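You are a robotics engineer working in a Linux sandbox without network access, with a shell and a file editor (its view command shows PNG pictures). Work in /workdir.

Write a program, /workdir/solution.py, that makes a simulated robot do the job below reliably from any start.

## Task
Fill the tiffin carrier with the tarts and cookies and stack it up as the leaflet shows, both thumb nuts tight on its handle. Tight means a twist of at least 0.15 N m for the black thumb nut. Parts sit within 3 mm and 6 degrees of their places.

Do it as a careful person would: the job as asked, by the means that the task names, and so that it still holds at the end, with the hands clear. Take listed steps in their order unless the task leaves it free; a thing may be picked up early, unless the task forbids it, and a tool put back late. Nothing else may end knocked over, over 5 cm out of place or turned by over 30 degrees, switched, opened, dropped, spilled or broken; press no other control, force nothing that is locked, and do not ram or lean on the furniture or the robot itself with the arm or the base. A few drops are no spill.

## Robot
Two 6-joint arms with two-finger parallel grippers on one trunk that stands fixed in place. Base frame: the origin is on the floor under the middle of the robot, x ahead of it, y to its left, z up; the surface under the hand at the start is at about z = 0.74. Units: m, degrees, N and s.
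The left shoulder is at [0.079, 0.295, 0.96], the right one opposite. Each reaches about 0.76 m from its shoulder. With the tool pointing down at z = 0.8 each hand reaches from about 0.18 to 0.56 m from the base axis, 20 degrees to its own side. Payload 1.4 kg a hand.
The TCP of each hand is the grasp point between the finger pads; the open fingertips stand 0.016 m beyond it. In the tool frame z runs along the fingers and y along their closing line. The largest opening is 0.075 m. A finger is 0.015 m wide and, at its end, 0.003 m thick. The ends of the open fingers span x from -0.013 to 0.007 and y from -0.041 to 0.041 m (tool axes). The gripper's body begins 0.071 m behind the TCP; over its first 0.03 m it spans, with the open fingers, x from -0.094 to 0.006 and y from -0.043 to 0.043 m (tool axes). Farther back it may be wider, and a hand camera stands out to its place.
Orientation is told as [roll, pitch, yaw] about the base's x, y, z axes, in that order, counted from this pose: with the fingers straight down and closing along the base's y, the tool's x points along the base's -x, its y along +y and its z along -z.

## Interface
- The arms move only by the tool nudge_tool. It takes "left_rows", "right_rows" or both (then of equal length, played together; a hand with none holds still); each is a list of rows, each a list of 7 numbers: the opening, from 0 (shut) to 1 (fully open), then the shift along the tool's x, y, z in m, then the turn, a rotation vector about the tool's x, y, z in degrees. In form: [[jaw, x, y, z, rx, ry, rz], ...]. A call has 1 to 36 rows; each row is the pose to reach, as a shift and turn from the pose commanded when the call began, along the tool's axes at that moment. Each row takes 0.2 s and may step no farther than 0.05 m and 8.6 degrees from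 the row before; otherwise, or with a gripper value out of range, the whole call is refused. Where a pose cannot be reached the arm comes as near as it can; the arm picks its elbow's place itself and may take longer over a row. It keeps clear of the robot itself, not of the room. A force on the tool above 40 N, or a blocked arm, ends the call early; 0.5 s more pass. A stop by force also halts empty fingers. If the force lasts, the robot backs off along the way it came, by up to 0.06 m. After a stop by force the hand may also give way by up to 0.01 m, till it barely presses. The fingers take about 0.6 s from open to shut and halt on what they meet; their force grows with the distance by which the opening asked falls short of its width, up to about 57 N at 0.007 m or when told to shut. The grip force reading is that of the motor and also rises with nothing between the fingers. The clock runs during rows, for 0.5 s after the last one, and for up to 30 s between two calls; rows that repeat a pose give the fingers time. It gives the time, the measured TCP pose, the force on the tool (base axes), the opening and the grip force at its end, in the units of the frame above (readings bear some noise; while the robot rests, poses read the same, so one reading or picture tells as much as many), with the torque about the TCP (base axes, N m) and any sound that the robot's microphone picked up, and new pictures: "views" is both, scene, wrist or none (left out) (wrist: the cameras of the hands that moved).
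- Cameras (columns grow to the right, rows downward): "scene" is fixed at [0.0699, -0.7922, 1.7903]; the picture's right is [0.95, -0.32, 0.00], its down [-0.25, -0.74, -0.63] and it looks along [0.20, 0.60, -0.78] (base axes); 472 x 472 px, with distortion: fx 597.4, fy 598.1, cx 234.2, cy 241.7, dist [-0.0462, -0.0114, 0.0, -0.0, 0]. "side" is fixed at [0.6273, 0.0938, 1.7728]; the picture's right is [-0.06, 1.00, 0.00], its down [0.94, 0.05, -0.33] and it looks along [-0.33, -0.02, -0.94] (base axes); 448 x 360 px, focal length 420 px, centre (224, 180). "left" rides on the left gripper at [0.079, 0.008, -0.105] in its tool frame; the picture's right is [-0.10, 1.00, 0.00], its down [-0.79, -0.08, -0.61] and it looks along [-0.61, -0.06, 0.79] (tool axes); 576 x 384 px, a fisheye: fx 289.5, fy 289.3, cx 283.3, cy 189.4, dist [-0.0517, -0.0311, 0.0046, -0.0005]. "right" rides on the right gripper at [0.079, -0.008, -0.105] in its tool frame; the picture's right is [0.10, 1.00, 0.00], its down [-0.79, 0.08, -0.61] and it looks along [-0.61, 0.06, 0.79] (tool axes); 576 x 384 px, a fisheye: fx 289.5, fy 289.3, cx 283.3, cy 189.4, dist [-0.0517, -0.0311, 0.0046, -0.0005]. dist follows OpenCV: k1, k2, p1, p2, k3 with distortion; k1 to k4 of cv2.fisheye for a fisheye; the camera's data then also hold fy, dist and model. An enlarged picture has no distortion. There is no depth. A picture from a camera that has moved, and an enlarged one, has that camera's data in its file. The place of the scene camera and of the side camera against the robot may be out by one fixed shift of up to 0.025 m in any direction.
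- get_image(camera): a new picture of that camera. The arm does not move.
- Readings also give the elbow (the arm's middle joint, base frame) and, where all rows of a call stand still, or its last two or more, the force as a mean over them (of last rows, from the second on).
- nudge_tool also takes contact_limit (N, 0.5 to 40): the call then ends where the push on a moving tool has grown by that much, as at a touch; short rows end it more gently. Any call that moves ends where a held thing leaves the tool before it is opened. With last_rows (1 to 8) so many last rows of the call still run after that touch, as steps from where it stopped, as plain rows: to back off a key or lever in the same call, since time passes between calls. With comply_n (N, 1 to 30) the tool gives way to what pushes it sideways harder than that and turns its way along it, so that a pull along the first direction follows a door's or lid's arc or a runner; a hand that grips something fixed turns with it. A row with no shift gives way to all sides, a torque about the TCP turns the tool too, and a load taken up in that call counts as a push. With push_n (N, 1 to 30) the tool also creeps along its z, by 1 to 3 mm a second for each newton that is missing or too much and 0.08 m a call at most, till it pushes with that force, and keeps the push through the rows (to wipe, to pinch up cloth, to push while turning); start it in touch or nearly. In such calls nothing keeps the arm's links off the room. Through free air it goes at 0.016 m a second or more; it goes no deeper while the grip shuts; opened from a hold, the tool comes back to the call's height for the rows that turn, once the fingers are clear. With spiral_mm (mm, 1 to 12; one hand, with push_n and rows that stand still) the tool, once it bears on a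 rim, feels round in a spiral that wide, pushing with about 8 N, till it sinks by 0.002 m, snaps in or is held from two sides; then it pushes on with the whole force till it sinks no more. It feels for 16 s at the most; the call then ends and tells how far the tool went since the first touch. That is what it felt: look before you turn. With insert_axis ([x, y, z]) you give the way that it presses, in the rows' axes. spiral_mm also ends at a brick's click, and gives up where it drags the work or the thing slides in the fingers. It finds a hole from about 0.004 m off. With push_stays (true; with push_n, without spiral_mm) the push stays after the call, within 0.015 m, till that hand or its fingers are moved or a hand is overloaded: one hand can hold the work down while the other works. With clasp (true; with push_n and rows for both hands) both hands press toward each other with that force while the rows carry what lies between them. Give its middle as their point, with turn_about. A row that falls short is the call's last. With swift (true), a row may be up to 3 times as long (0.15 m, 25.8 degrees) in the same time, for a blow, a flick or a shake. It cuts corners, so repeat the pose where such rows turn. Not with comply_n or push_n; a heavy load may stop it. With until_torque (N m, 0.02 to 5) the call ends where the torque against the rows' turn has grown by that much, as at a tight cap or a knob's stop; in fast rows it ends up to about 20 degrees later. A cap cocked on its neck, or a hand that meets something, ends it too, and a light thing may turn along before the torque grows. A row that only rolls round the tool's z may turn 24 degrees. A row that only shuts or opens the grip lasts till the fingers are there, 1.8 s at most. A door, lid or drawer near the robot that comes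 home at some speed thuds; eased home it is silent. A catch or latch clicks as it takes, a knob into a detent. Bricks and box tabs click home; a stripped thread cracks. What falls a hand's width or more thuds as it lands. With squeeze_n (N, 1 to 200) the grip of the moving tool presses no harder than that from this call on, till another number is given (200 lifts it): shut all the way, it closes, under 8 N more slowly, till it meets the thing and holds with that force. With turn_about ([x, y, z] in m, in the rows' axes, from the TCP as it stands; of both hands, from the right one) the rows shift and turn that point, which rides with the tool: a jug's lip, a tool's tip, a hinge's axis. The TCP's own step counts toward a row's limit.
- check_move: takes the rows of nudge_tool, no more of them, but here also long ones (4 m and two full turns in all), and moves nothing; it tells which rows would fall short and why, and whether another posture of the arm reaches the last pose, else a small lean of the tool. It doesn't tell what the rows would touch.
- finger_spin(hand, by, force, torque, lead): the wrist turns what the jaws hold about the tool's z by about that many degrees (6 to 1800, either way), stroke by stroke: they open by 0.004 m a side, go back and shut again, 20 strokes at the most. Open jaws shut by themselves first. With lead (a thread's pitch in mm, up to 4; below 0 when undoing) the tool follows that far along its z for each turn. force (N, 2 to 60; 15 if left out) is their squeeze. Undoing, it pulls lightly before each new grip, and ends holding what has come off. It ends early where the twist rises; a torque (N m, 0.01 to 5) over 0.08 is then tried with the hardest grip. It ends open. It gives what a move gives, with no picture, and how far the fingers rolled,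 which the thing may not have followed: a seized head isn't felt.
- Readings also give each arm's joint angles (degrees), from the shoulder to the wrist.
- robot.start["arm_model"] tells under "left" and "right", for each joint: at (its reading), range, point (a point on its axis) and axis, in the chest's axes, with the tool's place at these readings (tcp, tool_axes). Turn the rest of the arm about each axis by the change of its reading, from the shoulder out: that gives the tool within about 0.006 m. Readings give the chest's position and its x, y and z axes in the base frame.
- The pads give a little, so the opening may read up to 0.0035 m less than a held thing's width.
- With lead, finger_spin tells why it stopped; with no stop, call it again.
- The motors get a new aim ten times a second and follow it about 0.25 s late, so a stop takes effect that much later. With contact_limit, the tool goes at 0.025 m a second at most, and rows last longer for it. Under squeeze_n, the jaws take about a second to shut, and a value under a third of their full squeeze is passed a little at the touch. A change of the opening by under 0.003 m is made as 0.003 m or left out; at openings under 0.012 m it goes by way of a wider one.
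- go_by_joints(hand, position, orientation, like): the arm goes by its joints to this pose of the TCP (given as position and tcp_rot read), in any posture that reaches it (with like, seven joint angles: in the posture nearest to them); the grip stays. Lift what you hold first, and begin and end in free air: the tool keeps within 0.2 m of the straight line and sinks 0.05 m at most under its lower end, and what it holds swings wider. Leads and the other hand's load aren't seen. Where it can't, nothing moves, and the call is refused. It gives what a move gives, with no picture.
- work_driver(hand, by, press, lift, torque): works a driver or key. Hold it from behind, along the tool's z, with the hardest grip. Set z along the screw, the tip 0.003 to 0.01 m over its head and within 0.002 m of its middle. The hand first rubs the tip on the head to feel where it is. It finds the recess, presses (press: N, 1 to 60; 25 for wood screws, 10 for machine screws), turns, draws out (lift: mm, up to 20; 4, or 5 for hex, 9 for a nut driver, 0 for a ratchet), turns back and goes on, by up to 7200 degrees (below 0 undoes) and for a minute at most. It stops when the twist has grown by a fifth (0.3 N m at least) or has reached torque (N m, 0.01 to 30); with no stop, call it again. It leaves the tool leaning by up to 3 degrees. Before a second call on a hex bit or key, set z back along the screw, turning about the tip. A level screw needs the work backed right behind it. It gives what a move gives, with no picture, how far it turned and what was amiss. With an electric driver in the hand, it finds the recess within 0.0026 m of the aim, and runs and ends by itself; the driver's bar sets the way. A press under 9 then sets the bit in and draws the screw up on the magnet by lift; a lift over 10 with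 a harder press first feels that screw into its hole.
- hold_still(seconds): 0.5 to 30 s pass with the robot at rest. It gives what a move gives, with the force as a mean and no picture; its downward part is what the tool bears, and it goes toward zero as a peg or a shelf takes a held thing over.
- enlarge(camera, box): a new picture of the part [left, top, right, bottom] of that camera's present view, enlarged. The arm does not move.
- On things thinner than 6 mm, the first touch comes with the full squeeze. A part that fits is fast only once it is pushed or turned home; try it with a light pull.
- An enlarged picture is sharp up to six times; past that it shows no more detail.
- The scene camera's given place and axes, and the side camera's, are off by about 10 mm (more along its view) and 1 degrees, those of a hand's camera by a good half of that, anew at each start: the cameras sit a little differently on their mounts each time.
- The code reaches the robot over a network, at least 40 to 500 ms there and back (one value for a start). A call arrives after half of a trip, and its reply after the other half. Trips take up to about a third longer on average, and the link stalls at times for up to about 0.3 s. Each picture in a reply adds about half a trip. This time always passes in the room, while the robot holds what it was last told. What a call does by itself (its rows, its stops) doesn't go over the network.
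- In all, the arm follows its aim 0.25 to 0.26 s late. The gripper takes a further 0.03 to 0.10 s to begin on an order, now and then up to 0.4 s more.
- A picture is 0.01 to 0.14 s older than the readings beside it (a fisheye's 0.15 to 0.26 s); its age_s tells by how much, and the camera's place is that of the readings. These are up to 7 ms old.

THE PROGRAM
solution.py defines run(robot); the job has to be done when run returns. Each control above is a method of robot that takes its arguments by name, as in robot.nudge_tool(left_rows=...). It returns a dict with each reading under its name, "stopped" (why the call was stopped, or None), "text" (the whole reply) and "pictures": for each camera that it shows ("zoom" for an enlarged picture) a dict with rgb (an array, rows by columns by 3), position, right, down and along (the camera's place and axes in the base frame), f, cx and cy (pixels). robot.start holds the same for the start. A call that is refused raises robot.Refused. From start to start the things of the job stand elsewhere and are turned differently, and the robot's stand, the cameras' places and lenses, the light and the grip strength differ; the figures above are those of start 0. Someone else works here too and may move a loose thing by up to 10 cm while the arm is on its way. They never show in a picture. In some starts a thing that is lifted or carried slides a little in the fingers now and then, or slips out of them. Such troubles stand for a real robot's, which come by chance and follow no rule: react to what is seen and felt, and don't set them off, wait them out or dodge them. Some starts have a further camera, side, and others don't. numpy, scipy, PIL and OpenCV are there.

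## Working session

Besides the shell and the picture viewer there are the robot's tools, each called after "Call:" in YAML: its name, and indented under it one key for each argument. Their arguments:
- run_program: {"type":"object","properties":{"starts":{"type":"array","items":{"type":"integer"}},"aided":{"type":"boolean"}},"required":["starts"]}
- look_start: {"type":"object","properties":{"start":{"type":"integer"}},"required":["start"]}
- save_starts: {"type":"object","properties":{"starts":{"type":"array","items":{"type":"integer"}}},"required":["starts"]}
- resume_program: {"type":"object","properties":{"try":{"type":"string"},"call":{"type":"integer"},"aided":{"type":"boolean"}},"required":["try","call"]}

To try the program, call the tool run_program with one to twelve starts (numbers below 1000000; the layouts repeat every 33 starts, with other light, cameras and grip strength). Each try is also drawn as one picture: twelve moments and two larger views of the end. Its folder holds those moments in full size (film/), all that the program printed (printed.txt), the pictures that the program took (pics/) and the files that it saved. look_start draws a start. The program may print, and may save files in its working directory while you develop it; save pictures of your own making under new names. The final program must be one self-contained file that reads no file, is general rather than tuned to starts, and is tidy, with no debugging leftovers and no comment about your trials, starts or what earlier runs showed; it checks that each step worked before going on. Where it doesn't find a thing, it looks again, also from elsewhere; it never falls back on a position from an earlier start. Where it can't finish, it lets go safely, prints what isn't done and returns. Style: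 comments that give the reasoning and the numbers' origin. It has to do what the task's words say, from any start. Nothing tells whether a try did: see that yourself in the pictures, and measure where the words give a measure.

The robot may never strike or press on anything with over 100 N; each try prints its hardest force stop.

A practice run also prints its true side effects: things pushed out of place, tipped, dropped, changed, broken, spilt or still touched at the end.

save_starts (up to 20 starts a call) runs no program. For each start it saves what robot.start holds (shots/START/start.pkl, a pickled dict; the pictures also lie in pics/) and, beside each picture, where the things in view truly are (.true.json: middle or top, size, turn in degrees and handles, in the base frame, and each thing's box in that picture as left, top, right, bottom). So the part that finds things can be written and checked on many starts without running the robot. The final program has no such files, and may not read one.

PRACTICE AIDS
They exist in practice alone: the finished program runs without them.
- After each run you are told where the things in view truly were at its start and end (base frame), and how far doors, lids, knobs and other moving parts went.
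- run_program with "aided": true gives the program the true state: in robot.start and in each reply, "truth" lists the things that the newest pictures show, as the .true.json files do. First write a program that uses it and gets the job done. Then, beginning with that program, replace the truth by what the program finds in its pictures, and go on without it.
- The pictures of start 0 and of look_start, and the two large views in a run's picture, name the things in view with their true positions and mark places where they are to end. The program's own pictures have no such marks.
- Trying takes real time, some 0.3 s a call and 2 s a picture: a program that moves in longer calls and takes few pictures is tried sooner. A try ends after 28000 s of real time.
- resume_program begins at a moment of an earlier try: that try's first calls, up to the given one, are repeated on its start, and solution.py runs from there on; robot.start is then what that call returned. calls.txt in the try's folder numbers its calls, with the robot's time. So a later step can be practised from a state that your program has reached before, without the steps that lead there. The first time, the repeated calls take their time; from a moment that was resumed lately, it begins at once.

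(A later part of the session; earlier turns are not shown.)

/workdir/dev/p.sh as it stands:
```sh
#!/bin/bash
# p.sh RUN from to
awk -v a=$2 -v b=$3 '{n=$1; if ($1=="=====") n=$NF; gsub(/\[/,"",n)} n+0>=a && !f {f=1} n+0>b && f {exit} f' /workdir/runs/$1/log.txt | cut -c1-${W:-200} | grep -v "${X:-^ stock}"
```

Call:
run_program:
  starts: [68,69,70,71,74,77,78,83,88,89,92,98]
  aided: true

```text
start 68: the program ran to its end; ended at 2340 s after 840 calls; force stops 0; side effects: tiffin pineapple0 broken; picture: runs/043_start68/film.png
truly, at the start (base frame, m): tiffin carrier base middle [0.513, 0.078, 0.803], turned -93.0 degrees; green tiffin tier middle [0.398, 0.409, 0.755], turned 164.0 degrees; baked pineapple tart middle [0.37, -0.093, 0.759], turned 106.0 degrees; baked pineapple tart middle [0.325, -0.262, 0.751], turned -168.0 degrees; baked pineapple tart middle [0.458, -0.258, 0.751], turned -142.0 degrees; baked pineapple tart middle [0.364, -0.214, 0.754], turned -164.0 degrees; yellow tiffin tier middle [0.399, 0.249, 0.755], turned 6.0 degrees; chocolate tart middle [0.69, -0.148, 0.751], turned -55.0 degrees; chocolate tart middle [0.628, -0.116, 0.751], turned 47.0 degrees; chocolate tart middle [0.543, -0.107, 0.759], turned -97.0 degrees; chocolate tart middle [0.286, 0.049, 0.751], turned -175.0 degrees; pink tiffin tier middle [0.581, 0.407, 0.755], turned 176.0 degrees; cashew cookie middle [0.32, 0.132, 0.751], turned -152.0 degrees; cashew cookie middle [0.657, -0.057, 0.751], turned -40.0 degrees; cashew cookie middle [0.345, 0.044, 0.751], turned 90.0 degrees; cashew cookie middle [0.48, -0.188, 0.759], turned 2.0 degrees
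truly, at the end (base frame, m): tiffin carrier base middle [0.514, 0.078, 0.803], turned -94.0 degrees; green tiffin tier middle [0.514, 0.078, 0.763], turned 86.0 degrees; baked pineapple tart middle [0.313, 0.007, 0.751], turned -178.0 degrees; baked pineapple tart middle [0.537, 0.098, 0.763], turned 171.0 degrees; baked pineapple tart middle [0.491, 0.056, 0.763], turned -85.0 degrees; baked pineapple tart middle [0.494, 0.102, 0.763], turned 179.0 degrees; yellow tiffin tier middle [0.399, 0.249, 0.755], turned 6.0 degrees; chocolate tart middle [0.69, -0.148, 0.751], turned -55.0 degrees; chocolate tart middle [0.628, -0.116, 0.751], turned 47.0 degrees; chocolate tart middle [0.543, -0.107, 0.759], turned -97.0 degrees; chocolate tart middle [0.286, 0.049, 0.751], turned -175.0 degrees; pink tiffin tier middle [0.581, 0.407, 0.755], turned 176.0 degrees; cashew cookie middle [0.32, 0.132, 0.751], turned -152.0 degrees; cashew cookie middle [0.657, -0.057, 0.751], turned -40.0 degrees; cashew cookie middle [0.345, 0.044, 0.751], turned 90.0 degrees; cashew cookie middle [0.48, -0.188, 0.759], turned 2.0 degrees
288 Setback with the four pineapple pastries: the carrier is not at its place.
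338 Setback with the four pineapple pastries: the carrier is not at its place.
391 Setback with the four pineapple pastries: the carrier is not at its place.
437 Setback with the four pineapple pastries: the carrier is not at its place.
489 Setback with the four pineapple pastries: the carrier is not at its place.
561 Setback with the four pineapple pastries: the carrier is not at its place.
565 Setback with the four pineapple pastries: the left hand was stopped on its way: stopped in row 10 (left hand): the arm was blocked; the commanded pose is now the measured one.
828 Setback with the four pineapple pastries: the carrier is not at its place.
832 Setback in withdrawing: the left hand was stopped on its way: stopped in row 10 (left hand): the arm was blocked; the commanded pose is now the measured one.
840 Not done: the four pineapple pastries, the yellow tier, the four chocolate pastries, the pink tier, the four cashew pastries, the lid, the handle, putting on the nuts, tightening the nuts.

start 69: the program ran to its end; ended at 2265 s after 897 calls; force stops 12, the hardest at 40 N; side effects: none; picture: runs/043_start69/film.png
truly, at the start (base frame, m): tiffin carrier base middle [0.586, -0.012, 0.803], turned -92.0 degrees; green tiffin tier middle [0.441, 0.324, 0.755], turned 137.0 degrees; baked pineapple tart middle [0.626, -0.179, 0.759], turned -56.0 degrees; baked pineapple tart middle [0.732, -0.275, 0.751], turned -134.0 degrees; baked pineapple tart middle [0.545, -0.158, 0.759], turned 61.0 degrees; baked pineapple tart middle [0.492, -0.209, 0.759], turned 17.0 degrees; yellow tiffin tier middle [0.445, 0.15, 0.755], turned 0.0 degrees; chocolate tart middle [0.375, -0.022, 0.751], turned 178.0 degrees; chocolate tart middle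 [0.387, -0.076, 0.751], turned 69.0 degrees; chocolate tart middle [0.358, -0.148, 0.751], turned 90.0 degrees; chocolate tart middle [0.368, -0.268, 0.751], turned 71.0 degrees; pink tiffin tier middle [0.73, 0.326, 0.755], turned -19.0 degrees; cashew cookie middle [0.415, -0.184, 0.759], turned 93.0 degrees; cashew cookie middle [0.467, -0.3, 0.759], turned -94.0 degrees; cashew cookie middle [0.691, -0.192, 0.751], turned -67.0 degrees; cashew cookie middle [0.56, -0.229, 0.759], turned -90.0 degrees
truly, at the end (base frame, m): tiffin carrier base middle [0.565, 0.017, 0.803], turned -89.0 degrees; green tiffin tier middle [0.565, 0.018, 0.763], turned 91.0 degrees; baked pineapple tart middle [0.533, -0.004, 0.763], turned -117.0 degrees; baked pineapple tart middle [0.537, 0.038, 0.763], turned -58.0 degrees; baked pineapple tart middle [0.427, 0.009, 0.751], turned 29.0 degrees; baked pineapple tart middle [0.585, 0.038, 0.763], turned 19.0 degrees; yellow tiffin tier middle [0.445, 0.15, 0.755], turned 0.0 degrees; chocolate tart middle [0.375, -0.022, 0.751], turned 178.0 degrees; chocolate tart middle [0.387, -0.076, 0.751], turned 69.0 degrees; chocolate tart middle [0.358, -0.148, 0.751], turned 90.0 degrees; chocolate tart middle [0.368, -0.268, 0.751], turned 71.0 degrees; pink tiffin tier middle [0.73, 0.326, 0.755], turned -19.0 degrees; cashew cookie middle [0.415, -0.184, 0.759], turned 93.0 degrees; cashew cookie middle [0.467, -0.3, 0.759], turned -94.0 degrees; cashew cookie middle [0.691, -0.192, 0.751], turned -67.0 degrees; cashew cookie middle [0.56, -0.229, 0.759], turned -90.0 degrees
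205 Setback with the four pineapple pastries: the carrier is not at its place.
258 Setback with the four pineapple pastries: the left hand was stopped on its way: stopped in row 15 (left hand): the force on the tool passed its limit at 40 N (the readings are from after the stop); the commanded pose is now the measured one.
311 Setback with the four pineapple pastries: the hand met something over the pineapple.
358 Setback with the four pineapple pastries: the hand met something over the pineapple.
456 Setback with the four pineapple pastries: the pineapple slipped in the fingers.
734 Setback with the four pineapple pastries: the hand met something over the pineapple.
820 Setback with the four pineapple pastries: no hand can bring the pineapple to its place.
887 Setback with the four pineapple pastries: the left hand was stopped on its way: stopped in row 13 (left hand): the force on the tool passed its limit at 40 N (the readings are from after the stop); the commanded pose is now the measured one.
897 Not done: the four pineapple pastries, the yellow tier, the four chocolate pastries, the pink tier, the four cashew pastries, the lid, the handle, putting on the nuts, tightening the nuts.

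start 70: the program ran to its end; ended at 3082 s after 1281 calls; force stops 0; side effects: tiffin pineapple2 broken; picture: runs/043_start70/film.png
truly, at the start (base frame, m): tiffin carrier base middle [0.54, 0.1, 0.803], turned -90.0 degrees; green tiffin tier middle [0.419, 0.481, 0.755], turned -8.0 degrees; baked pineapple tart middle [0.364, 0.091, 0.751], turned 52.0 degrees; baked pineapple tart middle [0.666, 0.021, 0.751], turned -104.0 degrees; baked pineapple tart middle [0.632, -0.069, 0.751], turned 170.0 degrees; baked pineapple tart middle [0.628, 0.076, 0.751], turned -133.0 degrees; yellow tiffin tier middle [0.387, 0.268, 0.755], turned -2.0 degrees; chocolate tart middle [0.295, -0.149, 0.751], turned 34.0 degrees; chocolate tart middle [0.349, -0.292, 0.751], turned -80.0 degrees; chocolate tart middle [0.386, -0.212, 0.756], turned -87.0 degrees; chocolate tart middle [0.544, -0.027, 0.759], turned -173.0 degrees; pink tiffin tier middle [0.636, 0.413, 0.755], turned 27.0 degrees; cashew cookie middle [0.326, -0.088, 0.755], turned 148.0 degrees; cashew cookie middle [0.347, 0.03, 0.751], turned 120.0 degrees; cashew cookie middle [0.638, -0.196, 0.751], turned -170.0 degrees; cashew cookie middle [0.431, -0.035, 0.759], turned -29.0 degrees
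truly, at the end (base frame, m): tiffin carrier base middle [0.527, 0.086, 0.803], turned -94.0 degrees; green tiffin tier middle [0.527, 0.085, 0.763], turned -94.0 degrees; baked pineapple tart middle [0.548, 0.063, 0.763], turned -168.0 degrees; baked pineapple tart middle [0.503, 0.064, 0.763], turned -162.0 degrees; baked pineapple tart middle [0.551, 0.105, 0.763], turned -75.0 degrees; yellow tiffin tier middle [0.527, 0.085, 0.793], turned 86.0 degrees; chocolate tart middle [0.507, 0.109, 0.793], turned 107.0 degrees; chocolate tart middle [0.504, 0.066, 0.793], turned -68.0 degrees; chocolate tart middle [0.552, 0.105, 0.793], turned 56.0 degrees; chocolate tart middle [0.547, 0.063, 0.793], turned -102.0 degrees; pink tiffin tier middle [0.527, 0.085, 0.823], turned -94.0 degrees; cashew cookie middle [0.551, 0.105, 0.822], turned -80.0 degrees; cashew cookie middle [0.507, 0.109, 0.822], turned 118.0 degrees; cashew cookie middle [0.505, 0.065, 0.822], turned -111.0 degrees; cashew cookie middle [0.549, 0.063, 0.822], turned -3.0 degrees; blue tiffin lid middle [0.527, 0.086, 0.852], turned -94.0 degrees
1281 The carrier is filled and stacked, and both nuts are tight.

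start 71: the program ran to its end; ended at 3695 s after 1704 calls; force stops 0; side effects: none; picture: runs/043_start71/film.png
truly, at the start (base frame, m): tiffin carrier base middle [0.487, 0.109, 0.803], turned -5.0 degrees; green tiffin tier middle [0.326, 0.447, 0.755], turned -16.0 degrees; baked pineapple tart middle [0.332, 0.077, 0.751], turned -40.0 degrees; baked pineapple tart middle [0.593, -0.095, 0.751], turned 42.0 degrees; baked pineapple tart middle [0.25, -0.019, 0.751], turned -24.0 degrees; baked pineapple tart middle [0.313, 0.125, 0.751], turned -72.0 degrees; yellow tiffin tier middle [0.326, 0.299, 0.755], turned 0.0 degrees; chocolate tart middle [0.291, -0.107, 0.755], turned -39.0 degrees; chocolate tart middle [0.529, 0.212, 0.751], turned 21.0 degrees; chocolate tart middle [0.586, 0.212, 0.751], turned 160.0 degrees; chocolate tart middle [0.326, -0.053, 0.759], turned -130.0 degrees; pink tiffin tier middle [0.628, 0.478, 0.755], turned 76.0 degrees; cashew cookie middle [0.269, 0.074, 0.751], turned 176.0 degrees; cashew cookie middle [0.637, 0.026, 0.751], turned 118.0 degrees; cashew cookie middle [0.4, -0.154, 0.755], turned -85.0 degrees; cashew cookie middle [0.445, -0.044, 0.759], turned -137.0 degrees
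truly, at the end (base frame, m): tiffin carrier base middle [0.464, 0.134, 0.803], turned 91.0 degrees; green tiffin tier middle [0.465, 0.134, 0.763], turned -89.0 degrees; baked pineapple tart middle [0.443, 0.113, 0.763], turned 44.0 degrees; baked pineapple tart middle [0.486, 0.113, 0.763], turned 24.0 degrees; baked pineapple tart middle [0.488, 0.154, 0.763], turned -53.0 degrees; yellow tiffin tier middle [0.465, 0.134, 0.793], turned -89.0 degrees; chocolate tart middle [0.443, 0.111, 0.793], turned 111.0 degrees; chocolate tart middle [0.487, 0.114, 0.793], turned 36.0 degrees; chocolate tart middle [0.444, 0.156, 0.793], turned -171.0 degrees; pink tiffin tier middle [0.464, 0.134, 0.823], turned 91.0 degrees; cashew cookie middle [0.443, 0.155, 0.822], turned 175.0 degrees; cashew cookie middle [0.485, 0.114, 0.822], turned -21.0 degrees; cashew cookie middle [0.443, 0.111, 0.822], turned 23.0 degrees; blue tiffin lid middle [0.464, 0.134, 0.852], turned -89.0 degrees; tiffin handle middle [0.464, 0.134, 0.875], turned -89.0 degrees; black thumb nut middle [0.463, 0.2, 0.861], turned -50.0 degrees
144 Setback with the four pineapple pastries: the pineapple is not at its place.
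1704 The carrier is filled and stacked, and both nuts are tight.

start 74: the program ran to its end; ended at 3949 s after 1582 calls; force stops 0; side effects: none; picture: runs/043_start74/film.png
truly, at the start (base frame, m): tiffin carrier base middle [0.538, 0.045, 0.803], turned -89.0 degrees; green tiffin tier middle [0.377, 0.369, 0.755], turned 102.0 degrees; baked pineapple tart middle [0.615, -0.118, 0.751], turned 146.0 degrees; baked pineapple tart middle [0.681, -0.017, 0.751], turned 148.0 degrees; baked pineapple tart middle [0.674, -0.195, 0.751], turned 91.0 degrees; baked pineapple tart middle [0.406, -0.308, 0.751], turned -45.0 degrees; yellow tiffin tier middle [0.395, 0.2, 0.755], turned 0.0 degrees; chocolate tart middle [0.368, 0.01, 0.751], turned -14.0 degrees; chocolate tart middle [0.497, -0.167, 0.759], turned 24.0 degrees; chocolate tart middle [0.629, 0.01, 0.751], turned 179.0 degrees; chocolate tart middle [0.368, -0.154, 0.759], turned 140.0 degrees; pink tiffin tier middle [0.593, 0.353, 0.755], turned 2.0 degrees; cashew cookie middle [0.308, -0.022, 0.751], turned 21.0 degrees; cashew cookie middle [0.482, -0.076, 0.759], turned -91.0 degrees; cashew cookie middle [0.335, -0.298, 0.751], turned -54.0 degrees; cashew cookie middle [0.299, -0.142, 0.751], turned -144.0 degrees
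truly, at the end (base frame, m): tiffin carrier base middle [0.533, 0.041, 0.803], turned -83.0 degrees; green tiffin tier middle [0.533, 0.04, 0.763], turned 97.0 degrees; baked pineapple tart middle [0.514, 0.018, 0.763], turned 122.0 degrees; baked pineapple tart middle [0.556, 0.022, 0.763], turned 136.0 degrees; baked pineapple tart middle [0.507, 0.062, 0.763], turned 82.0 degrees; yellow tiffin tier middle [0.534, 0.041, 0.793], turned 97.0 degrees; chocolate tart middle [0.514, 0.018, 0.793], turned -19.0 degrees; chocolate tart middle [0.554, 0.066, 0.793], turned 32.0 degrees; chocolate tart middle [0.51, 0.06, 0.793], turned 160.0 degrees; chocolate tart middle [0.557, 0.021, 0.793], turned 151.0 degrees; pink tiffin tier middle [0.533, 0.041, 0.823], turned -83.0 degrees; cashew cookie middle [0.512, 0.017, 0.822], turned 161.0 degrees; cashew cookie middle [0.552, 0.066, 0.822], turned -122.0 degrees; cashew cookie middle [0.556, 0.023, 0.822], turned -13.0 degrees; cashew cookie middle [0.508, 0.06, 0.822], turned -123.0 degrees; blue tiffin lid middle [0.533, 0.041, 0.852], turned -83.0 degrees
1248 Setback with putting on the nuts: the carrier is not at its place.
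1582 The carrier is filled and stacked, and both nuts are tight.

start 77: the program ran to its end; ended at 2647 s after 1090 calls; force stops 0; side effects: none; picture: runs/043_start77/film.png
truly, at the start (base frame, m): tiffin carrier base middle [0.44, -0.05, 0.803], turned -90.0 degrees; green tiffin tier middle [0.281, 0.258, 0.755], turned -169.0 degrees; baked pineapple tart middle [0.559, -0.194, 0.751], turned -159.0 degrees; baked pineapple tart middle [0.215, -0.115, 0.751], turned 94.0 degrees; baked pineapple tart middle [0.365, -0.405, 0.751], turned -75.0 degrees; baked pineapple tart middle [0.566, -0.074, 0.751], turned -14.0 degrees; yellow tiffin tier middle [0.305, 0.114, 0.755], turned -4.0 degrees; chocolate tart middle [0.386, -0.185, 0.759], turned 69.0 degrees; chocolate tart middle [0.5, -0.17, 0.755], turned 72.0 degrees; chocolate tart middle [0.324, -0.122, 0.751], turned 28.0 degrees; chocolate tart middle [0.55, -0.263, 0.751], turned -96.0 degrees; pink tiffin tier middle [0.479, 0.262, 0.755], turned -5.0 degrees; cashew cookie middle [0.22, -0.198, 0.751], turned 121.0 degrees; cashew cookie middle [0.202, -0.282, 0.751], turned -113.0 degrees; cashew cookie middle [0.243, -0.399, 0.751], turned 89.0 degrees; cashew cookie middle [0.298, -0.396, 0.751], turned 81.0 degrees
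truly, at the end (base frame, m): tiffin carrier base middle [0.44, -0.05, 0.803], turned -90.0 degrees; green tiffin tier middle [0.44, -0.051, 0.763], turned -89.0 degrees; baked pineapple tart middle [0.462, -0.029, 0.763], turned -129.0 degrees; baked pineapple tart middle [0.417, -0.029, 0.763], turned 5.0 degrees; baked pineapple tart middle [0.418, -0.074, 0.763], turned 28.0 degrees; baked pineapple tart middle [0.463, -0.074, 0.763], turned -29.0 degrees; yellow tiffin tier middle [0.44, -0.05, 0.793], turned -90.0 degrees; chocolate tart middle [0.417, -0.029, 0.793], turned 69.0 degrees; chocolate tart middle [0.46, -0.028, 0.793], turned 101.0 degrees; chocolate tart middle [0.324, -0.122, 0.751], turned 28.0 degrees; chocolate tart middle [0.418, -0.072, 0.793], turned -53.0 degrees; pink tiffin tier middle [0.479, 0.262, 0.755], turned -5.0 degrees; cashew cookie middle [0.22, -0.198, 0.751], turned 121.0 degrees; cashew cookie middle [0.202, -0.282, 0.751], turned -113.0 degrees; cashew cookie middle [0.243, -0.399, 0.751], turned 89.0 degrees; cashew cookie middle [0.298, -0.396, 0.751], turned 81.0 degrees
224 Setback with the four pineapple pastries: the pineapple is not at its place.
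568 Setback with the four chocolate pastries: the fingers did not close on the chocolate.
676 Setback with the four chocolate pastries: the fingers did not close on the chocolate.
748 Setback with the four chocolate pastries: the fingers did not close on the chocolate.
812 Setback with the four chocolate pastries: the fingers did not close on the chocolate.
883 Setback with the four chocolate pastries: the fingers did not close on the chocolate.
953 Setback with the four chocolate pastries: the fingers did not close on the chocolate.
1017 Setback with the four chocolate pastries: the fingers did not close on the chocolate.
1088 Setback with the four chocolate pastries: the fingers did not close on the chocolate.
1090 Not done: the four chocolate pastries, the pink tier, the four cashew pastries, the lid, the handle, putting on the nuts, tightening the nuts.

start 78: the program ran to its end; ended at 2206 s after 908 calls; force stops 0; side effects: tiffin pineapple1 broken; picture: runs/043_start78/film.png
truly, at the start (base frame, m): tiffin carrier base middle [0.604, 0.088, 0.803], turned 160.0 degrees; green tiffin tier middle [0.408, 0.402, 0.755], turned 84.0 degrees; baked pineapple tart middle [0.377, 0.107, 0.751], turned 11.0 degrees; baked pineapple tart middle [0.418, -0.107, 0.759], turned -12.0 degrees; baked pineapple tart middle [0.419, 0.035, 0.751], turned 73.0 degrees; baked pineapple tart middle [0.666, -0.03, 0.751], turned 163.0 degrees; yellow tiffin tier middle [0.391, 0.219, 0.755], turned -6.0 degrees; chocolate tart middle [0.368, -0.042, 0.759], turned 47.0 degrees; chocolate tart middle [0.471, -0.13, 0.759], turned -105.0 degrees; chocolate tart middle [0.476, 0.083, 0.751], turned 167.0 degrees; chocolate tart middle [0.678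, -0.084, 0.751], turned -119.0 degrees; pink tiffin tier middle [0.617, 0.447, 0.755], turned -90.0 degrees; cashew cookie middle [0.386, -0.247, 0.751], turned -179.0 degrees; cashew cookie middle [0.447, -0.274, 0.751], turned -24.0 degrees; cashew cookie middle [0.306, -0.111, 0.751], turned -3.0 degrees; cashew cookie middle [0.655, -0.148, 0.751], turned -11.0 degrees
truly, at the end (base frame, m): tiffin carrier base middle [0.576, 0.089, 0.803], turned 92.0 degrees; green tiffin tier middle [0.575, 0.089, 0.763], turned 92.0 degrees; baked pineapple tart middle [0.597, 0.114, 0.763], turned -77.0 degrees; baked pineapple tart middle [0.595, 0.07, 0.763], turned -38.0 degrees; baked pineapple tart middle [0.554, 0.11, 0.763], turned 104.0 degrees; baked pineapple tart middle [0.555, 0.066, 0.763], turned -165.0 degrees; yellow tiffin tier middle [0.391, 0.219, 0.755], turned -6.0 degrees; chocolate tart middle [0.368, -0.042, 0.759], turned 47.0 degrees; chocolate tart middle [0.471, -0.13, 0.759], turned -105.0 degrees; chocolate tart middle [0.476, 0.083, 0.751], turned 167.0 degrees; chocolate tart middle [0.678, -0.084, 0.751], turned -119.0 degrees; pink tiffin tier middle [0.617, 0.447, 0.755], turned -90.0 degrees; cashew cookie middle [0.386, -0.247, 0.751], turned -179.0 degrees; cashew cookie middle [0.447, -0.274, 0.751], turned -24.0 degrees; cashew cookie middle [0.306, -0.111, 0.751], turned -3.0 degrees; cashew cookie middle [0.655, -0.148, 0.751], turned -11.0 degrees
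501 Setback with the four pineapple pastries: no hand can bring the pineapple to its place.
561 Setback with the four pineapple pastries: no pineapple is to be seen.
620 Setback with the four pineapple pastries: no pineapple is to be seen.
666 Setback with the four pineapple pastries: no pineapple is to be seen.
730 Setback with the four pineapple pastries: no pineapple is to be seen.
788 Setback with the four pineapple pastries: no pineapple is to be seen.
841 Setback with the four pineapple pastries: no pineapple is to be seen.
905 Setback with the four pineapple pastries: no pineapple is to be seen.
908 Not done: the four pineapple pastries, the yellow tier, the four chocolate pastries, the pink tier, the four cashew pastries, the lid, the handle, putting on the nuts, tightening the nuts.

start 83: the program ran to its end; ended at 2296 s after 955 calls; force stops 0; side effects: none; picture: runs/043_start83/film.png
truly, at the start (base frame, m): tiffin carrier base middle [0.537, -0.046, 0.803], turned -91.0 degrees; green tiffin tier middle [0.422, 0.25, 0.755], turned 9.0 degrees; baked pineapple tart middle [0.705, -0.087, 0.751], turned 130.0 degrees; baked pineapple tart middle [0.566, -0.358, 0.754], turned -141.0 degrees; baked pineapple tart middle [0.294, -0.367, 0.751], turned 69.0 degrees; baked pineapple tart middle [0.36, -0.086, 0.751], turned 83.0 degrees; yellow tiffin tier middle [0.403, 0.11, 0.755], turned 0.0 degrees; chocolate tart middle [0.31, -0.107, 0.751], turned -8.0 degrees; chocolate tart middle [0.471, -0.396, 0.751], turned 120.0 degrees; chocolate tart middle [0.542, -0.175, 0.759], turned 126.0 degrees; chocolate tart middle [0.42, -0.337, 0.759], turned 64.0 degrees; pink tiffin tier middle [0.737, 0.18, 0.755], turned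 -74.0 degrees; cashew cookie middle [0.311, -0.164, 0.751], turned 46.0 degrees; cashew cookie middle [0.479, -0.158, 0.756], turned 111.0 degrees; cashew cookie middle [0.699, -0.184, 0.751], turned 61.0 degrees; cashew cookie middle [0.368, -0.138, 0.751], turned 126.0 degrees
truly, at the end (base frame, m): tiffin carrier base middle [0.525, -0.069, 0.803], turned -100.0 degrees; green tiffin tier middle [0.413, -0.144, 0.767], turned 45.0 degrees; baked pineapple tart middle [0.37, 0.032, 0.751], turned -151.0 degrees; baked pineapple tart middle [0.469, 0.088, 0.754], turned -117.0 degrees; baked pineapple tart middle [0.45, 0.004, 0.751], turned -167.0 degrees; baked pineapple tart middle [0.714, -0.422, 0.754], turned 118.0 degrees; yellow tiffin tier middle [0.403, 0.11, 0.755], turned 0.0 degrees; chocolate tart middle [0.308, -0.105, 0.751], turned -9.0 degrees; chocolate tart middle [0.471, -0.396, 0.751], turned 120.0 degrees; chocolate tart middle [0.537, -0.195, 0.759], turned 131.0 degrees; chocolate tart middle [0.431, -0.365, 0.759], turned 68.0 degrees; pink tiffin tier middle [0.737, 0.18, 0.755], turned -74.0 degrees; cashew cookie middle [0.311, -0.164, 0.751], turned 46.0 degrees; cashew cookie middle [0.511, -0.209, 0.759], turned 88.0 degrees; cashew cookie middle [0.699, -0.184, 0.751], turned 61.0 degrees; cashew cookie middle [0.326, -0.129, 0.751], turned 128.0 degrees
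390 Setback with the four pineapple pastries: the carrier is not at its place.
436 Setback with the four pineapple pastries: the carrier is not at its place.
511 Setback with the four pineapple pastries: the carrier is not at its place.
590 Setback with the four pineapple pastries: the pineapple slipped in the fingers.
684 Setback with the four pineapple pastries: something lies where the pineapple was to go.
770 Setback with the four pineapple pastries: the hand met something over the pineapple.
854 Setback with the four pineapple pastries: the fingers did not close on the pineapple.
952 Setback with the four pineapple pastries: the pineapple is not at its place.
955 Not done: the four pineapple pastries, the yellow tier, the four chocolate pastries, the pink tier, the four cashew pastries, the lid, the handle, putting on the nuts, tightening the nuts.

start 88: the program ran to its end; ended at 4148 s after 1761 calls; force stops 0; side effects: tiffin pineapple2 broken; tiffin chocolate1 broken; tiffin chocolate2 broken; picture: runs/043_start88/film.png
truly, at the start (base frame, m): tiffin carrier base middle [0.466, 0.011, 0.803], turned -96.0 degrees; green tiffin tier middle [0.298, 0.311, 0.755], turned -114.0 degrees; baked pineapple tart middle [0.543, -0.225, 0.751], turned -156.0 degrees; baked pineapple tart middle [0.327, -0.366, 0.751], turned 23.0 degrees; baked pineapple tart middle [0.362, -0.063, 0.751], turned 76.0 degrees; baked pineapple tart middle [0.429, -0.19, 0.759], turned -2.0 degrees; yellow tiffin tier middle [0.295, 0.15, 0.755], turned 0.0 degrees; chocolate tart middle [0.199, -0.236, 0.751], turned 19.0 degrees; chocolate tart middle [0.221, -0.147, 0.751], turned 22.0 degrees; chocolate tart middle [0.336, -0.214, 0.759],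 turned 102.0 degrees; chocolate tart middle [0.274, -0.353, 0.751], turned 15.0 degrees; pink tiffin tier middle [0.502, 0.309, 0.755], turned 90.0 degrees; cashew cookie middle [0.251, 0.048, 0.751], turned -141.0 degrees; cashew cookie middle [0.564, -0.164, 0.751], turned 2.0 degrees; cashew cookie middle [0.355, -0.144, 0.759], turned -137.0 degrees; cashew cookie middle [0.234, -0.265, 0.754], turned -89.0 degrees
truly, at the end (base frame, m): tiffin carrier base middle [0.467, 0.014, 0.803], turned -93.0 degrees; green tiffin tier middle [0.467, 0.014, 0.763], turned -93.0 degrees; baked pineapple tart middle [0.49, 0.035, 0.763], turned -115.0 degrees; baked pineapple tart middle [0.487, -0.011, 0.762], turned 98.0 degrees; yellow tiffin tier middle [0.466, 0.014, 0.793], turned -93.0 degrees; chocolate tart middle [0.487, -0.008, 0.793], turned -165.0 degrees; chocolate tart middle [0.49, 0.035, 0.792], turned 76.0 degrees; chocolate tart middle [0.446, 0.037, 0.792], turned 130.0 degrees; chocolate tart middle [0.443, -0.006, 0.793], turned 127.0 degrees; pink tiffin tier middle [0.466, 0.014, 0.823], turned 87.0 degrees; cashew cookie middle [0.446, 0.036, 0.822], turned -129.0 degrees; cashew cookie middle [0.487, -0.01, 0.822], turned -144.0 degrees; cashew cookie middle [0.444, -0.008, 0.822], turned -40.0 degrees; blue tiffin lid middle [0.467, 0.013, 0.852], turned -93.0 degrees; tiffin handle middle [0.467, 0.013, 0.875], turned -93.0 degrees; black thumb nut middle [0.47, 0.08, 0.861], turned 161.0 degrees
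1761 The carrier is filled and stacked, and both nuts are tight.

start 89: the program ran to its end; ended at 3078 s after 1286 calls; force stops 0; side effects: none; picture: runs/043_start89/film.png
truly, at the start (base frame, m): tiffin carrier base middle [0.622, 0.138, 0.803], turned -75.0 degrees; green tiffin tier middle [0.395, 0.539, 0.755], turned -50.0 degrees; baked pineapple tart middle [0.628, -0.012, 0.751], turned -102.0 degrees; baked pineapple tart middle [0.535, -0.142, 0.759], turned 168.0 degrees; baked pineapple tart middle [0.674, -0.164, 0.751], turned 68.0 degrees; baked pineapple tart middle [0.319, 0.009, 0.751], turned -4.0 degrees; yellow tiffin tier middle [0.41, 0.33, 0.755], turned 101.0 degrees; chocolate tart middle [0.424, -0.065, 0.759], turned -151.0 degrees; chocolate tart middle [0.394, 0.191, 0.751], turned 150.0 degrees; chocolate tart middle [0.543, 0.007, 0.759], turned -90.0 degrees; chocolate tart middle [0.668, -0.095, 0.751], turned -130.0 degrees; pink tiffin tier middle [0.615, 0.456, 0.755], turned -11.0 degrees; cashew cookie middle [0.431, -0.13, 0.759], turned 154.0 degrees; cashew cookie middle [0.476, -0.04, 0.759], turned -176.0 degrees; cashew cookie middle [0.375, -0.223, 0.751], turned 48.0 degrees; cashew cookie middle [0.432, -0.191, 0.751], turned 100.0 degrees
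truly, at the end (base frame, m): tiffin carrier base middle [0.363, 0.118, 0.803], turned -90.0 degrees; green tiffin tier middle [0.363, 0.118, 0.763], turned -90.0 degrees; baked pineapple tart middle [0.385, 0.096, 0.763], turned -133.0 degrees; baked pineapple tart middle [0.34, 0.096, 0.763], turned 78.0 degrees; baked pineapple tart middle [0.342, 0.14, 0.763], turned -176.0 degrees; baked pineapple tart middle [0.385, 0.141, 0.763], turned 70.0 degrees; yellow tiffin tier middle [0.364, 0.118, 0.793], turned 90.0 degrees; chocolate tart middle [0.384, 0.14, 0.793], turned -136.0 degrees; chocolate tart middle [0.343, 0.095, 0.793], turned 137.0 degrees; chocolate tart middle [0.387, 0.096, 0.793], turned -120.0 degrees; chocolate tart middle [0.343, 0.14, 0.793], turned -96.0 degrees; pink tiffin tier middle [0.364, 0.118, 0.823], turned -89.0 degrees; cashew cookie middle [0.341, 0.141, 0.822], turned 79.0 degrees; cashew cookie middle [0.386, 0.095, 0.822], turned 155.0 degrees; cashew cookie middle [0.342, 0.095, 0.822], turned 65.0 degrees; cashew cookie middle [0.385, 0.139, 0.822], turned 146.0 degrees
730 Setback with the four cashew pastries: the cashew is not at its place.
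1286 The carrier is filled and stacked, and both nuts are tight.

start 92: the program ran to its end; ended at 2209 s after 983 calls; force stops 0; side effects: none; picture: runs/043_start92/film.png
truly, at the start (base frame, m): tiffin carrier base middle [0.559, 0.1, 0.803], turned -21.0 degrees; green tiffin tier middle [0.329, 0.453, 0.755], turned 86.0 degrees; baked pineapple tart middle [0.42, -0.007, 0.756], turned 148.0 degrees; baked pineapple tart middle [0.489, -0.062, 0.759], turned 106.0 degrees; baked pineapple tart middle [0.393, -0.189, 0.759], turned 120.0 degrees; baked pineapple tart middle [0.269, 0.031, 0.751], turned 31.0 degrees; yellow tiffin tier middle [0.324, 0.232, 0.755], turned 12.0 degrees; chocolate tart middle [0.547, -0.026, 0.755], turned 44.0 degrees; chocolate tart middle [0.26, -0.145, 0.751], turned -119.0 degrees; chocolate tart middle [0.61, -0.013, 0.751], turned -111.0 degrees; chocolate tart middle [0.275, -0.025, 0.751], turned -28.0 degrees; pink tiffin tier middle [0.509, 0.436, 0.755], turned -95.0 degrees; cashew cookie middle [0.609, -0.181, 0.751], turned 49.0 degrees; cashew cookie middle [0.411, -0.283, 0.751], turned 94.0 degrees; cashew cookie middle [0.27, -0.246, 0.751], turned -87.0 degrees; cashew cookie middle [0.635, -0.102, 0.751], turned 72.0 degrees
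truly, at the end (base frame, m): tiffin carrier base middle [0.513, 0.093, 0.803], turned -95.0 degrees; green tiffin tier middle [0.513, 0.092, 0.763], turned 85.0 degrees; baked pineapple tart middle [0.533, 0.069, 0.763], turned 55.0 degrees; yellow tiffin tier middle [0.513, 0.093, 0.793], turned 85.0 degrees; chocolate tart middle [0.605, 0.039, 0.751], turned 43.0 degrees; chocolate tart middle [0.493, 0.117, 0.793], turned -78.0 degrees; chocolate tart middle [0.33, 0.038, 0.751], turned 173.0 degrees; chocolate tart middle [0.486, 0.074, 0.793], turned 158.0 degrees; pink tiffin tier middle [0.509, 0.436, 0.755], turned -95.0 degrees; cashew cookie middle [0.609, -0.181, 0.751], turned 49.0 degrees; cashew cookie middle [0.411, -0.283, 0.751], turned 94.0 degrees; cashew cookie middle [0.27, -0.246, 0.751], turned -87.0 degrees; cashew cookie middle [0.635, -0.102, 0.751], turned 72.0 degrees; blue tiffin lid middle [0.507, 0.263, 0.754], turned -4.0 degrees; tiffin handle middle [0.384, 0.087, 0.769], turned 144.0 degrees; black thumb nut middle [0.27, 0.083, 0.749], turned 180.0 degrees
541 Setback with the four chocolate pastries: the carrier is not at its place.
666 Setback with the four chocolate pastries: no chocolate is to be seen.
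734 Setback with the four chocolate pastries: the carrier is not at its place.
738 Setback with the four chocolate pastries: the left hand was stopped on its way: stopped in row 10 (left hand): the arm was blocked; the commanded pose is now the measured one.
811 Setback with the four chocolate pastries: the carrier is not at its place.
815 Setback with the four chocolate pastries: the left hand was stopped on its way: stopped in row 10 (left hand): the arm was blocked; the commanded pose is now the measured one.
888 Setback with the four chocolate pastries: the carrier is not at its place.
970 Setback with the four chocolate pastries: the carrier is not at its place.
974 Setback in withdrawing: the left hand was stopped on its way: stopped in row 11 (left hand): the arm was blocked; the commanded pose is now the measured one.
983 Not done: the four chocolate pastries, the pink tier, the four cashew pastries, the lid, the handle, putting on the nuts, tightening the nuts.

start 98: the program ran to its end; ended at 3864 s after 1606 calls; force stops 0; side effects: parcel label tipped; tiffin cashew1 broken; parcel label was pushed out of place; picture: runs/043_start98/film.png
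truly, at the start (base frame, m): tiffin carrier base middle [0.462, -0.057, 0.803], turned -8.0 degrees; green tiffin tier middle [0.283, 0.338, 0.755], turned -180.0 degrees; baked pineapple tart middle [0.242, 0.011, 0.751], turned 106.0 degrees; baked pineapple tart middle [0.363, -0.316, 0.759], turned -4.0 degrees; baked pineapple tart middle [0.57, -0.158, 0.751], turned -101.0 degrees; baked pineapple tart middle [0.269, -0.097, 0.751], turned -142.0 degrees; yellow tiffin tier middle [0.287, 0.164, 0.755], turned -138.0 degrees; chocolate tart middle [0.508, -0.223, 0.751], turned 134.0 degrees; chocolate tart middle [0.217, -0.34, 0.751], turned -10.0 degrees; chocolate tart middle [0.185, -0.059, 0.751], turned -159.0 degrees; chocolate tart middle [0.328, -0.245, 0.759], turned -29.0 degrees; pink tiffin tier middle [0.552, 0.281, 0.755], turned -19.0 degrees; cashew cookie middle [0.439, -0.325, 0.759], turned -104.0 degrees; cashew cookie middle [0.194, -0.18, 0.751], turned 39.0 degrees; cashew cookie middle [0.274, -0.39, 0.751], turned 122.0 degrees; cashew cookie middle [0.516, -0.295, 0.751], turned 40.0 degrees
truly, at the end (base frame, m): tiffin carrier base middle [0.433, -0.037, 0.803], turned -89.0 degrees; green tiffin tier middle [0.433, -0.037, 0.763], turned 91.0 degrees; baked pineapple tart middle [0.411, -0.059, 0.763], turned 46.0 degrees; baked pineapple tart middle [0.409, -0.014, 0.763], turned -92.0 degrees; baked pineapple tart middle [0.455, -0.014, 0.763], turned -72.0 degrees; baked pineapple tart middle [0.457, -0.06, 0.763], turned -78.0 degrees; yellow tiffin tier middle [0.433, -0.037, 0.793], turned 91.0 degrees; chocolate tart middle [0.456, -0.015, 0.793], turned -179.0 degrees; chocolate tart middle [0.411, -0.059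, 0.793], turned 52.0 degrees; chocolate tart middle [0.411, -0.016, 0.793], turned -39.0 degrees; chocolate tart middle [0.456, -0.061, 0.793], turned 63.0 degrees; pink tiffin tier middle [0.433, -0.037, 0.823], turned -89.0 degrees; cashew cookie middle [0.412, -0.016, 0.822], turned -22.0 degrees; cashew cookie middle [0.41, -0.059, 0.822], turned 167.0 degrees; cashew cookie middle [0.456, -0.015, 0.822], turned 85.0 degrees; blue tiffin lid middle [0.433, -0.038, 0.852], turned -89.0 degrees
1014 Setback with the four cashew pastries: the cashew slipped in the fingers.
1606 The carrier is filled and stacked, and both nuts are tight.
```

```bash
cd /workdir; for s in 71 88; do echo == $s; grep -h "SET\|AFTER\|filling\|Setback" runs/043_start$s/log.txt | awk '/SET/{printf "S %s %s %s t%s", $2,$3,$4,$9} /AFTER/{printf " A %s %s\n", $2,$3} /filling/{print}' | cut -c1-170| head -44; done
```

```text
== 71
S pineapple 22.1 -21.3 t31 A 21.4 -22.0
   filling 21.3 -21.6 12.0  off: 
S pineapple -21.6 22.4 t22 A -22.1 20.6
S pineapple 22.1 22.0 t23 A 21.3 20.1
S pineapple -21.7 -21.5 t13 A -21.8 -22.7
   filling -21.6 -22.3 12.0 | 20.9 -21.7 12.0  off: -22.3 20.4 11.8 | 21.3 20.1 11.8
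S pineapple -22.1 25.5 t22 A -20.7 21.0
S pineapple 21.5 21.1 t24 A 21.5 20.8
   filling -22.0 -22.2 12.2 | 21.2 -22.0 12.1 | 21.5 20.6 11.6  off: -20.6 20.6 11.6
S pineapple -22.7 22.3 t22 A -21.3 18.2
   filling -22.4 -22.2 12.4 | 21.0 -21.9 11.9 | 21.2 20.7 11.5  off: -21.4 18.2 11.9
S pineapple -20.6 24.7 t22 A -18.8 22.5
   filling -22.3 -22.2 11.9 | 20.9 -21.9 12.0 | 21.0 20.6 11.9  off: -19.0 22.2 11.8
S pineapple -22.5 28.1 t23 A -20.3 23.2
   filling -22.3 -22.2 12.3 | -20.3 23.1 11.7 | 21.1 -21.9 12.1 | 21.2 20.7 11.5  off: 
S chocolate -21.6 -20.9 t23 A -21.6 -20.8
S chocolate 26.1 26.8 t24 A 20.7 22.9
S chocolate 22.1 -19.8 t21 A 23.1 -22.5
S chocolate -22.5 26.1 t22 A -21.4 23.6
   filling -21.5 23.7 41.9 | 22.8 -22.4 42.3 | 20.6 22.7 41.7  off: -21.3 -20.4 42.4
S chocolate -23.0 -21.8 t13 A -22.9 -21.7
   filling -22.6 -21.2 42.5 | -21.4 23.7 41.9 | 23.0 -22.3 42.1 | 20.7 22.7 41.6  off: 
S cashew 23.0 23.8 t23 A 20.1 21.0
S cashew -21.7 -20.7 t3 A -22.9 -21.5
S cashew -21.4 23.2 t22 A -19.1 21.8
S cashew 14.6 -14.7 t33 A 22.5 -22.6
   filling   off: -23.5 -20.6 72.3 | -20.2 22.4 72.1 | 20.8 -21.0 72.0 | 19.4 21.7 71.8
S cashew -20.9 -20.6 t13 A -22.1 -21.8
S cashew -22.1 23.3 t-0 A -21.9 23.3
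S cashew 22.7 -20.3 t10 A 24.1 -20.6
S cashew 22.8 23.3 t23 A 20.4 21.3
   filling -21.8 -20.5 72.3 | -21.9 23.9 72.2 | 20.5 21.7 71.9  off: 23.9 -19.6 71.9
S cashew 22.8 -21.0 t11 A 23.8 -21.2
   filling -21.7 -20.8 72.1 | -21.8 23.6 72.2 | 23.5 -20.7 71.8 | 20.3 21.2 72.1  off: 
== 88
S pineapple 22.3 -21.7 t21 A 22.3 -22.0
S pineapple 22.8 20.3 t21 A 22.5 20.2
S pineapple -22.5 -23.7 t23 A -15.7 -15.8
S pineapple -20.2 22.6 t12 A -21.7 22.5
   filling -20.9 22.3 11.6 | 23.0 -21.6 12.2  off: -15.5 -16.0 11.9 | 23.1 20.4 12.0
S pineapple -22.1 -24.1 t23 A -19.7 -22.9
S pineapple 21.2 18.3 t12 A 21.2 21.4
   filling -21.4 22.5 11.6 | 22.0 -21.6 12.2  off: -20.0 -22.9 11.9 | 20.6 20.7 11.9
S pineapple -22.9 -23.6 t22 A -21.2 -19.9
S pineapple 24.4 23.7 t22 A 21.1 18.2
   filling -21.5 22.7 12.0 | 22.1 -21.4 11.8  off: -19.6 -20.3 11.9 | 21.1 18.7 11.8
S pineapple -23.1 -25.1 t23 A -19.5 -19.7
S pineapple 19.8 20.3 t13 A 20.9 20.6
   filling -21.6 22.6 11.7 | 21.9 -21.7 12.1  off: -20.6 -19.6 11.8 | 20.0 20.5 12.0
S pineapple -23.1 -22.6 t21 A -21.7 -22.7
S pineapple 20.2 21.2 t12 A 19.9 23.7
   filling -24.8 -22.0 11.8 | -21.1 22.6 11.5 | 22.7 -21.7 12.3 | 19.8 23.0 11.9  off: 
S chocolate -21.2 21.5 t22 A -24.0 24.6
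S chocolate -20.8 -23.1 t-20 A -21.1 -23.5
S chocolate 24.6 -25.5 t21 A 20.4 -22.5
S chocolate 22.5 15.6 t10 A 25.0 22.4
   filling -21.0 -23.3 41.8  off: -23.5 24.5 41.9 | 20.4 -22.4 42.0 | 25.0 22.2 42.3
S chocolate -21.9 22.0 t21 A -21.9 22.5
S chocolate 22.9 -22.8 t20 A 23.6 -23.0
S chocolate 21.7 20.4 t22 A 21.6 22.9
   filling -20.8 -23.3 41.8 | -21.2 22.0 42.1 | 23.2 -22.9 41.9  off: 27.0 17.8 49.3
S chocolate 22.2 18.8 t9 A 25.3 20.1
   filling -21.0 -23.5 42.0 | -21.3 21.9 41.9 | 23.0 -23.2 42.1  off: 28.6 18.8 47.5
S chocolate 21.4 22.1 t21 A 18.8 16.9
   filling -21.0 -23.6 42.0 | -21.5 21.8 41.8 | 22.8 -23.1 42.1  off: 25.5 12.5 46.5
S chocolate 15.6 17.8 t22 A 22.2 21.5
   filling -20.6 -22.6 42.1 | -21.3 22.6 41.7 | 23.1 -22.4 42.2 | 22.2 21.2 41.9  off: 
S cashew 23.1 -23.0 t21 A 23.1 -23.0
S cashew 22.0 21.3 t11 A 22.2 21.6
S cashew -23.8 -22.4 t22 A -21.4 -19.9
S cashew -23.0 21.8 t11 A -22.9 21.7
   filling -22.6 21.3 71.9 | 21.9 21.0 71.9  off: -21.5 -20.1 72.3 | 27.9 -22.3 74.2
S cashew -22.5 -22.5 t21 A -22.6 -22.6
S cashew 23.4 -24.2 t23 A 20.6 -23.9
   filling -23.0 -22.6 72.3 | -22.6 21.4 71.9 | 21.6 21.2 71.9  off: 20.9 -24.1 72.3
S cashew 22.3 -22.8 t22 A 22.4 -22.7
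   filling -22.9 -22.5 72.3 | -22.7 21.5 71.9 | 22.4 -22.9 72.2 | 21.6 21.2 71.9  off: 
```

```bash
cd /workdir && W=130 dev/p.sh 043_start88 60 135 | grep -v "TRUE\|in hand"
```

```text
   62 fit base 0.66 d 0.1 -0.3 0.8 -0.6 -0.0 -0.1
   62 fit green 0.80 d -1.1 0.1 -0.0 0.5 2.4 0.2
      misses 1.6 2.2 0.5 1.6 1.0 0.2
   65 fit base 0.67 d 0.3 -0.0 -0.4 -0.8 0.0 0.0
   65 fit green 0.81 d -0.1 -0.1 0.1 0.1 0.0 0.1
      misses -0.6 0.6 2.8 -0.6 0.6 2.2
   67 fit base 0.67 d -0.3 -0.1 0.5 -0.7 0.2 -0.3
   67 fit green 0.81 d 0.1 -0.2 0.4 -0.1 0.0 0.0
      misses -1.3 0.1 -2.1 -1.3 -0.6 -2.2
   69 fit base 0.68 d -0.0 -0.4 -0.6 -0.8 0.1 0.2
   69 fit green 0.81 d -0.1 -0.1 -0.5 -0.0 0.0 0.0
      misses -1.2 -0.4 -5.1 -1.2 -0.8 -5.2
   71 fit base 0.72 d 0.5 0.4 -0.0 -0.5 -0.1 0.4
   71 fit green 0.80 d -0.1 0.1 0.5 0.0 -0.0 0.1
   73 grip 11.0 -> 11.2 F 0.0
   75 fit base 0.72 d -0.3 -0.9 -0.3 -0.4 0.1 -0.0
   75 fit base 0.69 d 0.0 0.4 -0.4 0.1 -0.0 -0.2
   75 fit green 0.79 d 0.3 -0.2 -0.2 0.2 -0.2 -0.3
===== put_in ['pineapple'] 75
 75 pick pineapple at 543.4 -231.6 740.0 lean 0 right cost 8.5 yaw -12 tilt 20 -> 490.9 25.9 756.3 lean 1 yaw 27 tilt 20
   80 examine pineapple doubt 0.03 -> pineapple lean 0 score 0.68 lead 0.36 d -1.4 0.6 0.2 (0.3s)
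 80 pick pineapple at 542.0 -231.1 740.2 lean 0 right cost 8.0 yaw -12 tilt 20 -> 490.9 25.9 756.3 lean 1 yaw 27 tilt 20
   82 fit pineapple 0.72 d 0.3 -0.4 0.1 -0.2 -0.1 -0.0
   84 fit pineapple 0.63 d -0.4 0.5 0.2 -0.2 -0.2 0.0
   86 fit pineapple 0.67 d -0.2 -0.0 -0.1 -0.1 -0.1 0.0
   87 grip 0.0 -> 23.8 F 5.4
   89 fit pineapple 0.71 d -0.5 1.7 1.1 0.3 1.0 0.9
   93 fit base 0.76 d -0.4 1.5 -2.2 0.1 -0.2 -0.1
   93 fit pineapple 0.76 d 0.4 -0.5 0.4 1.0 0.4 -0.4
        vs truth 0.4 0.8 0.2 along 0.6
   100 fit base 0.74 d -1.0 0.9 -0.5 0.2 -0.2 0.1
   100 fit pineapple 0.76 d -2.3 1.3 -0.0 0.1 -0.0 0.0
        vs truth -0.0 0.7 -0.3 along 0.5
      SET pineapple 22.3 -21.7 11.8 yaw 26 tilt 21
   101 grip 35.4 -> 36.0 F 0.0
   103 fit base 0.73 d 0.4 -0.6 0.7 0.1 -0.2 -0.1
   103 fit pineapple 0.81 d 0.1 -0.6 -0.1 0.1 -0.0 0.0
        vs truth 0.2 -0.3 -0.4 along 0.3
      AFTER 22.3 -22.0 11.8
===== put_in ['pineapple'] 103
 103 pick pineapple at 324.2 -372.0 740.0 lean 0 right cost 9.5 yaw -3 tilt 20 -> 445.6 32.4 754.6 lean 0 yaw 141 tilt 20
   107 examine pineapple doubt 0.05 -> pineapple lean 1 score 0.65 lead 0.30 d -0.1 -0.3 2.4 (0.6s)
 107 pick pineapple at 324.0 -372.4 742.4 lean 1 right cost 9.2 yaw -3 tilt 20 -> 445.6 32.4 754.6 lean 0 yaw 141 tilt 20
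   109 fit pineapple 0.72 d 0.1 -0.2 -0.1 -0.5 0.0 0.0
   111 fit pineapple 0.72 d 0.1 0.5 0.1 -0.3 -0.0 0.0
   113 fit pineapple 0.72 d -0.0 -0.7 -0.3 -0.2 0.1 0.0
   114 grip 0.0 -> 26.2 F 2.0
   116 fit pineapple 0.79 d -0.2 -0.0 0.4 -0.4 -0.2 0.2
   120 fit base 0.80 d 1.1 0.8 -0.3 -0.0 0.3 0.0
   120 fit pineapple 0.82 d 1.6 1.2 -0.6 -0.5 -0.3 0.3
        vs truth -0.1 0.8 -0.8 along 1.0
   126 fit base 0.74 d 0.1 0.1 0.0 0.1 0.3 -0.1
   126 fit pineapple 0.84 d -0.3 0.2 -0.0 -0.0 -0.0 0.0
        vs truth -1.3 1.9 -1.3 along 2.6
   132 fit base 0.75 d -0.3 0.2 -0.1 0.2 0.3 0.0
   132 fit pineapple 0.82 d 0.1 0.1 -0.0 0.0 0.0 -0.0
        vs truth -1.7 1.4 -1.3 along 2.6
```

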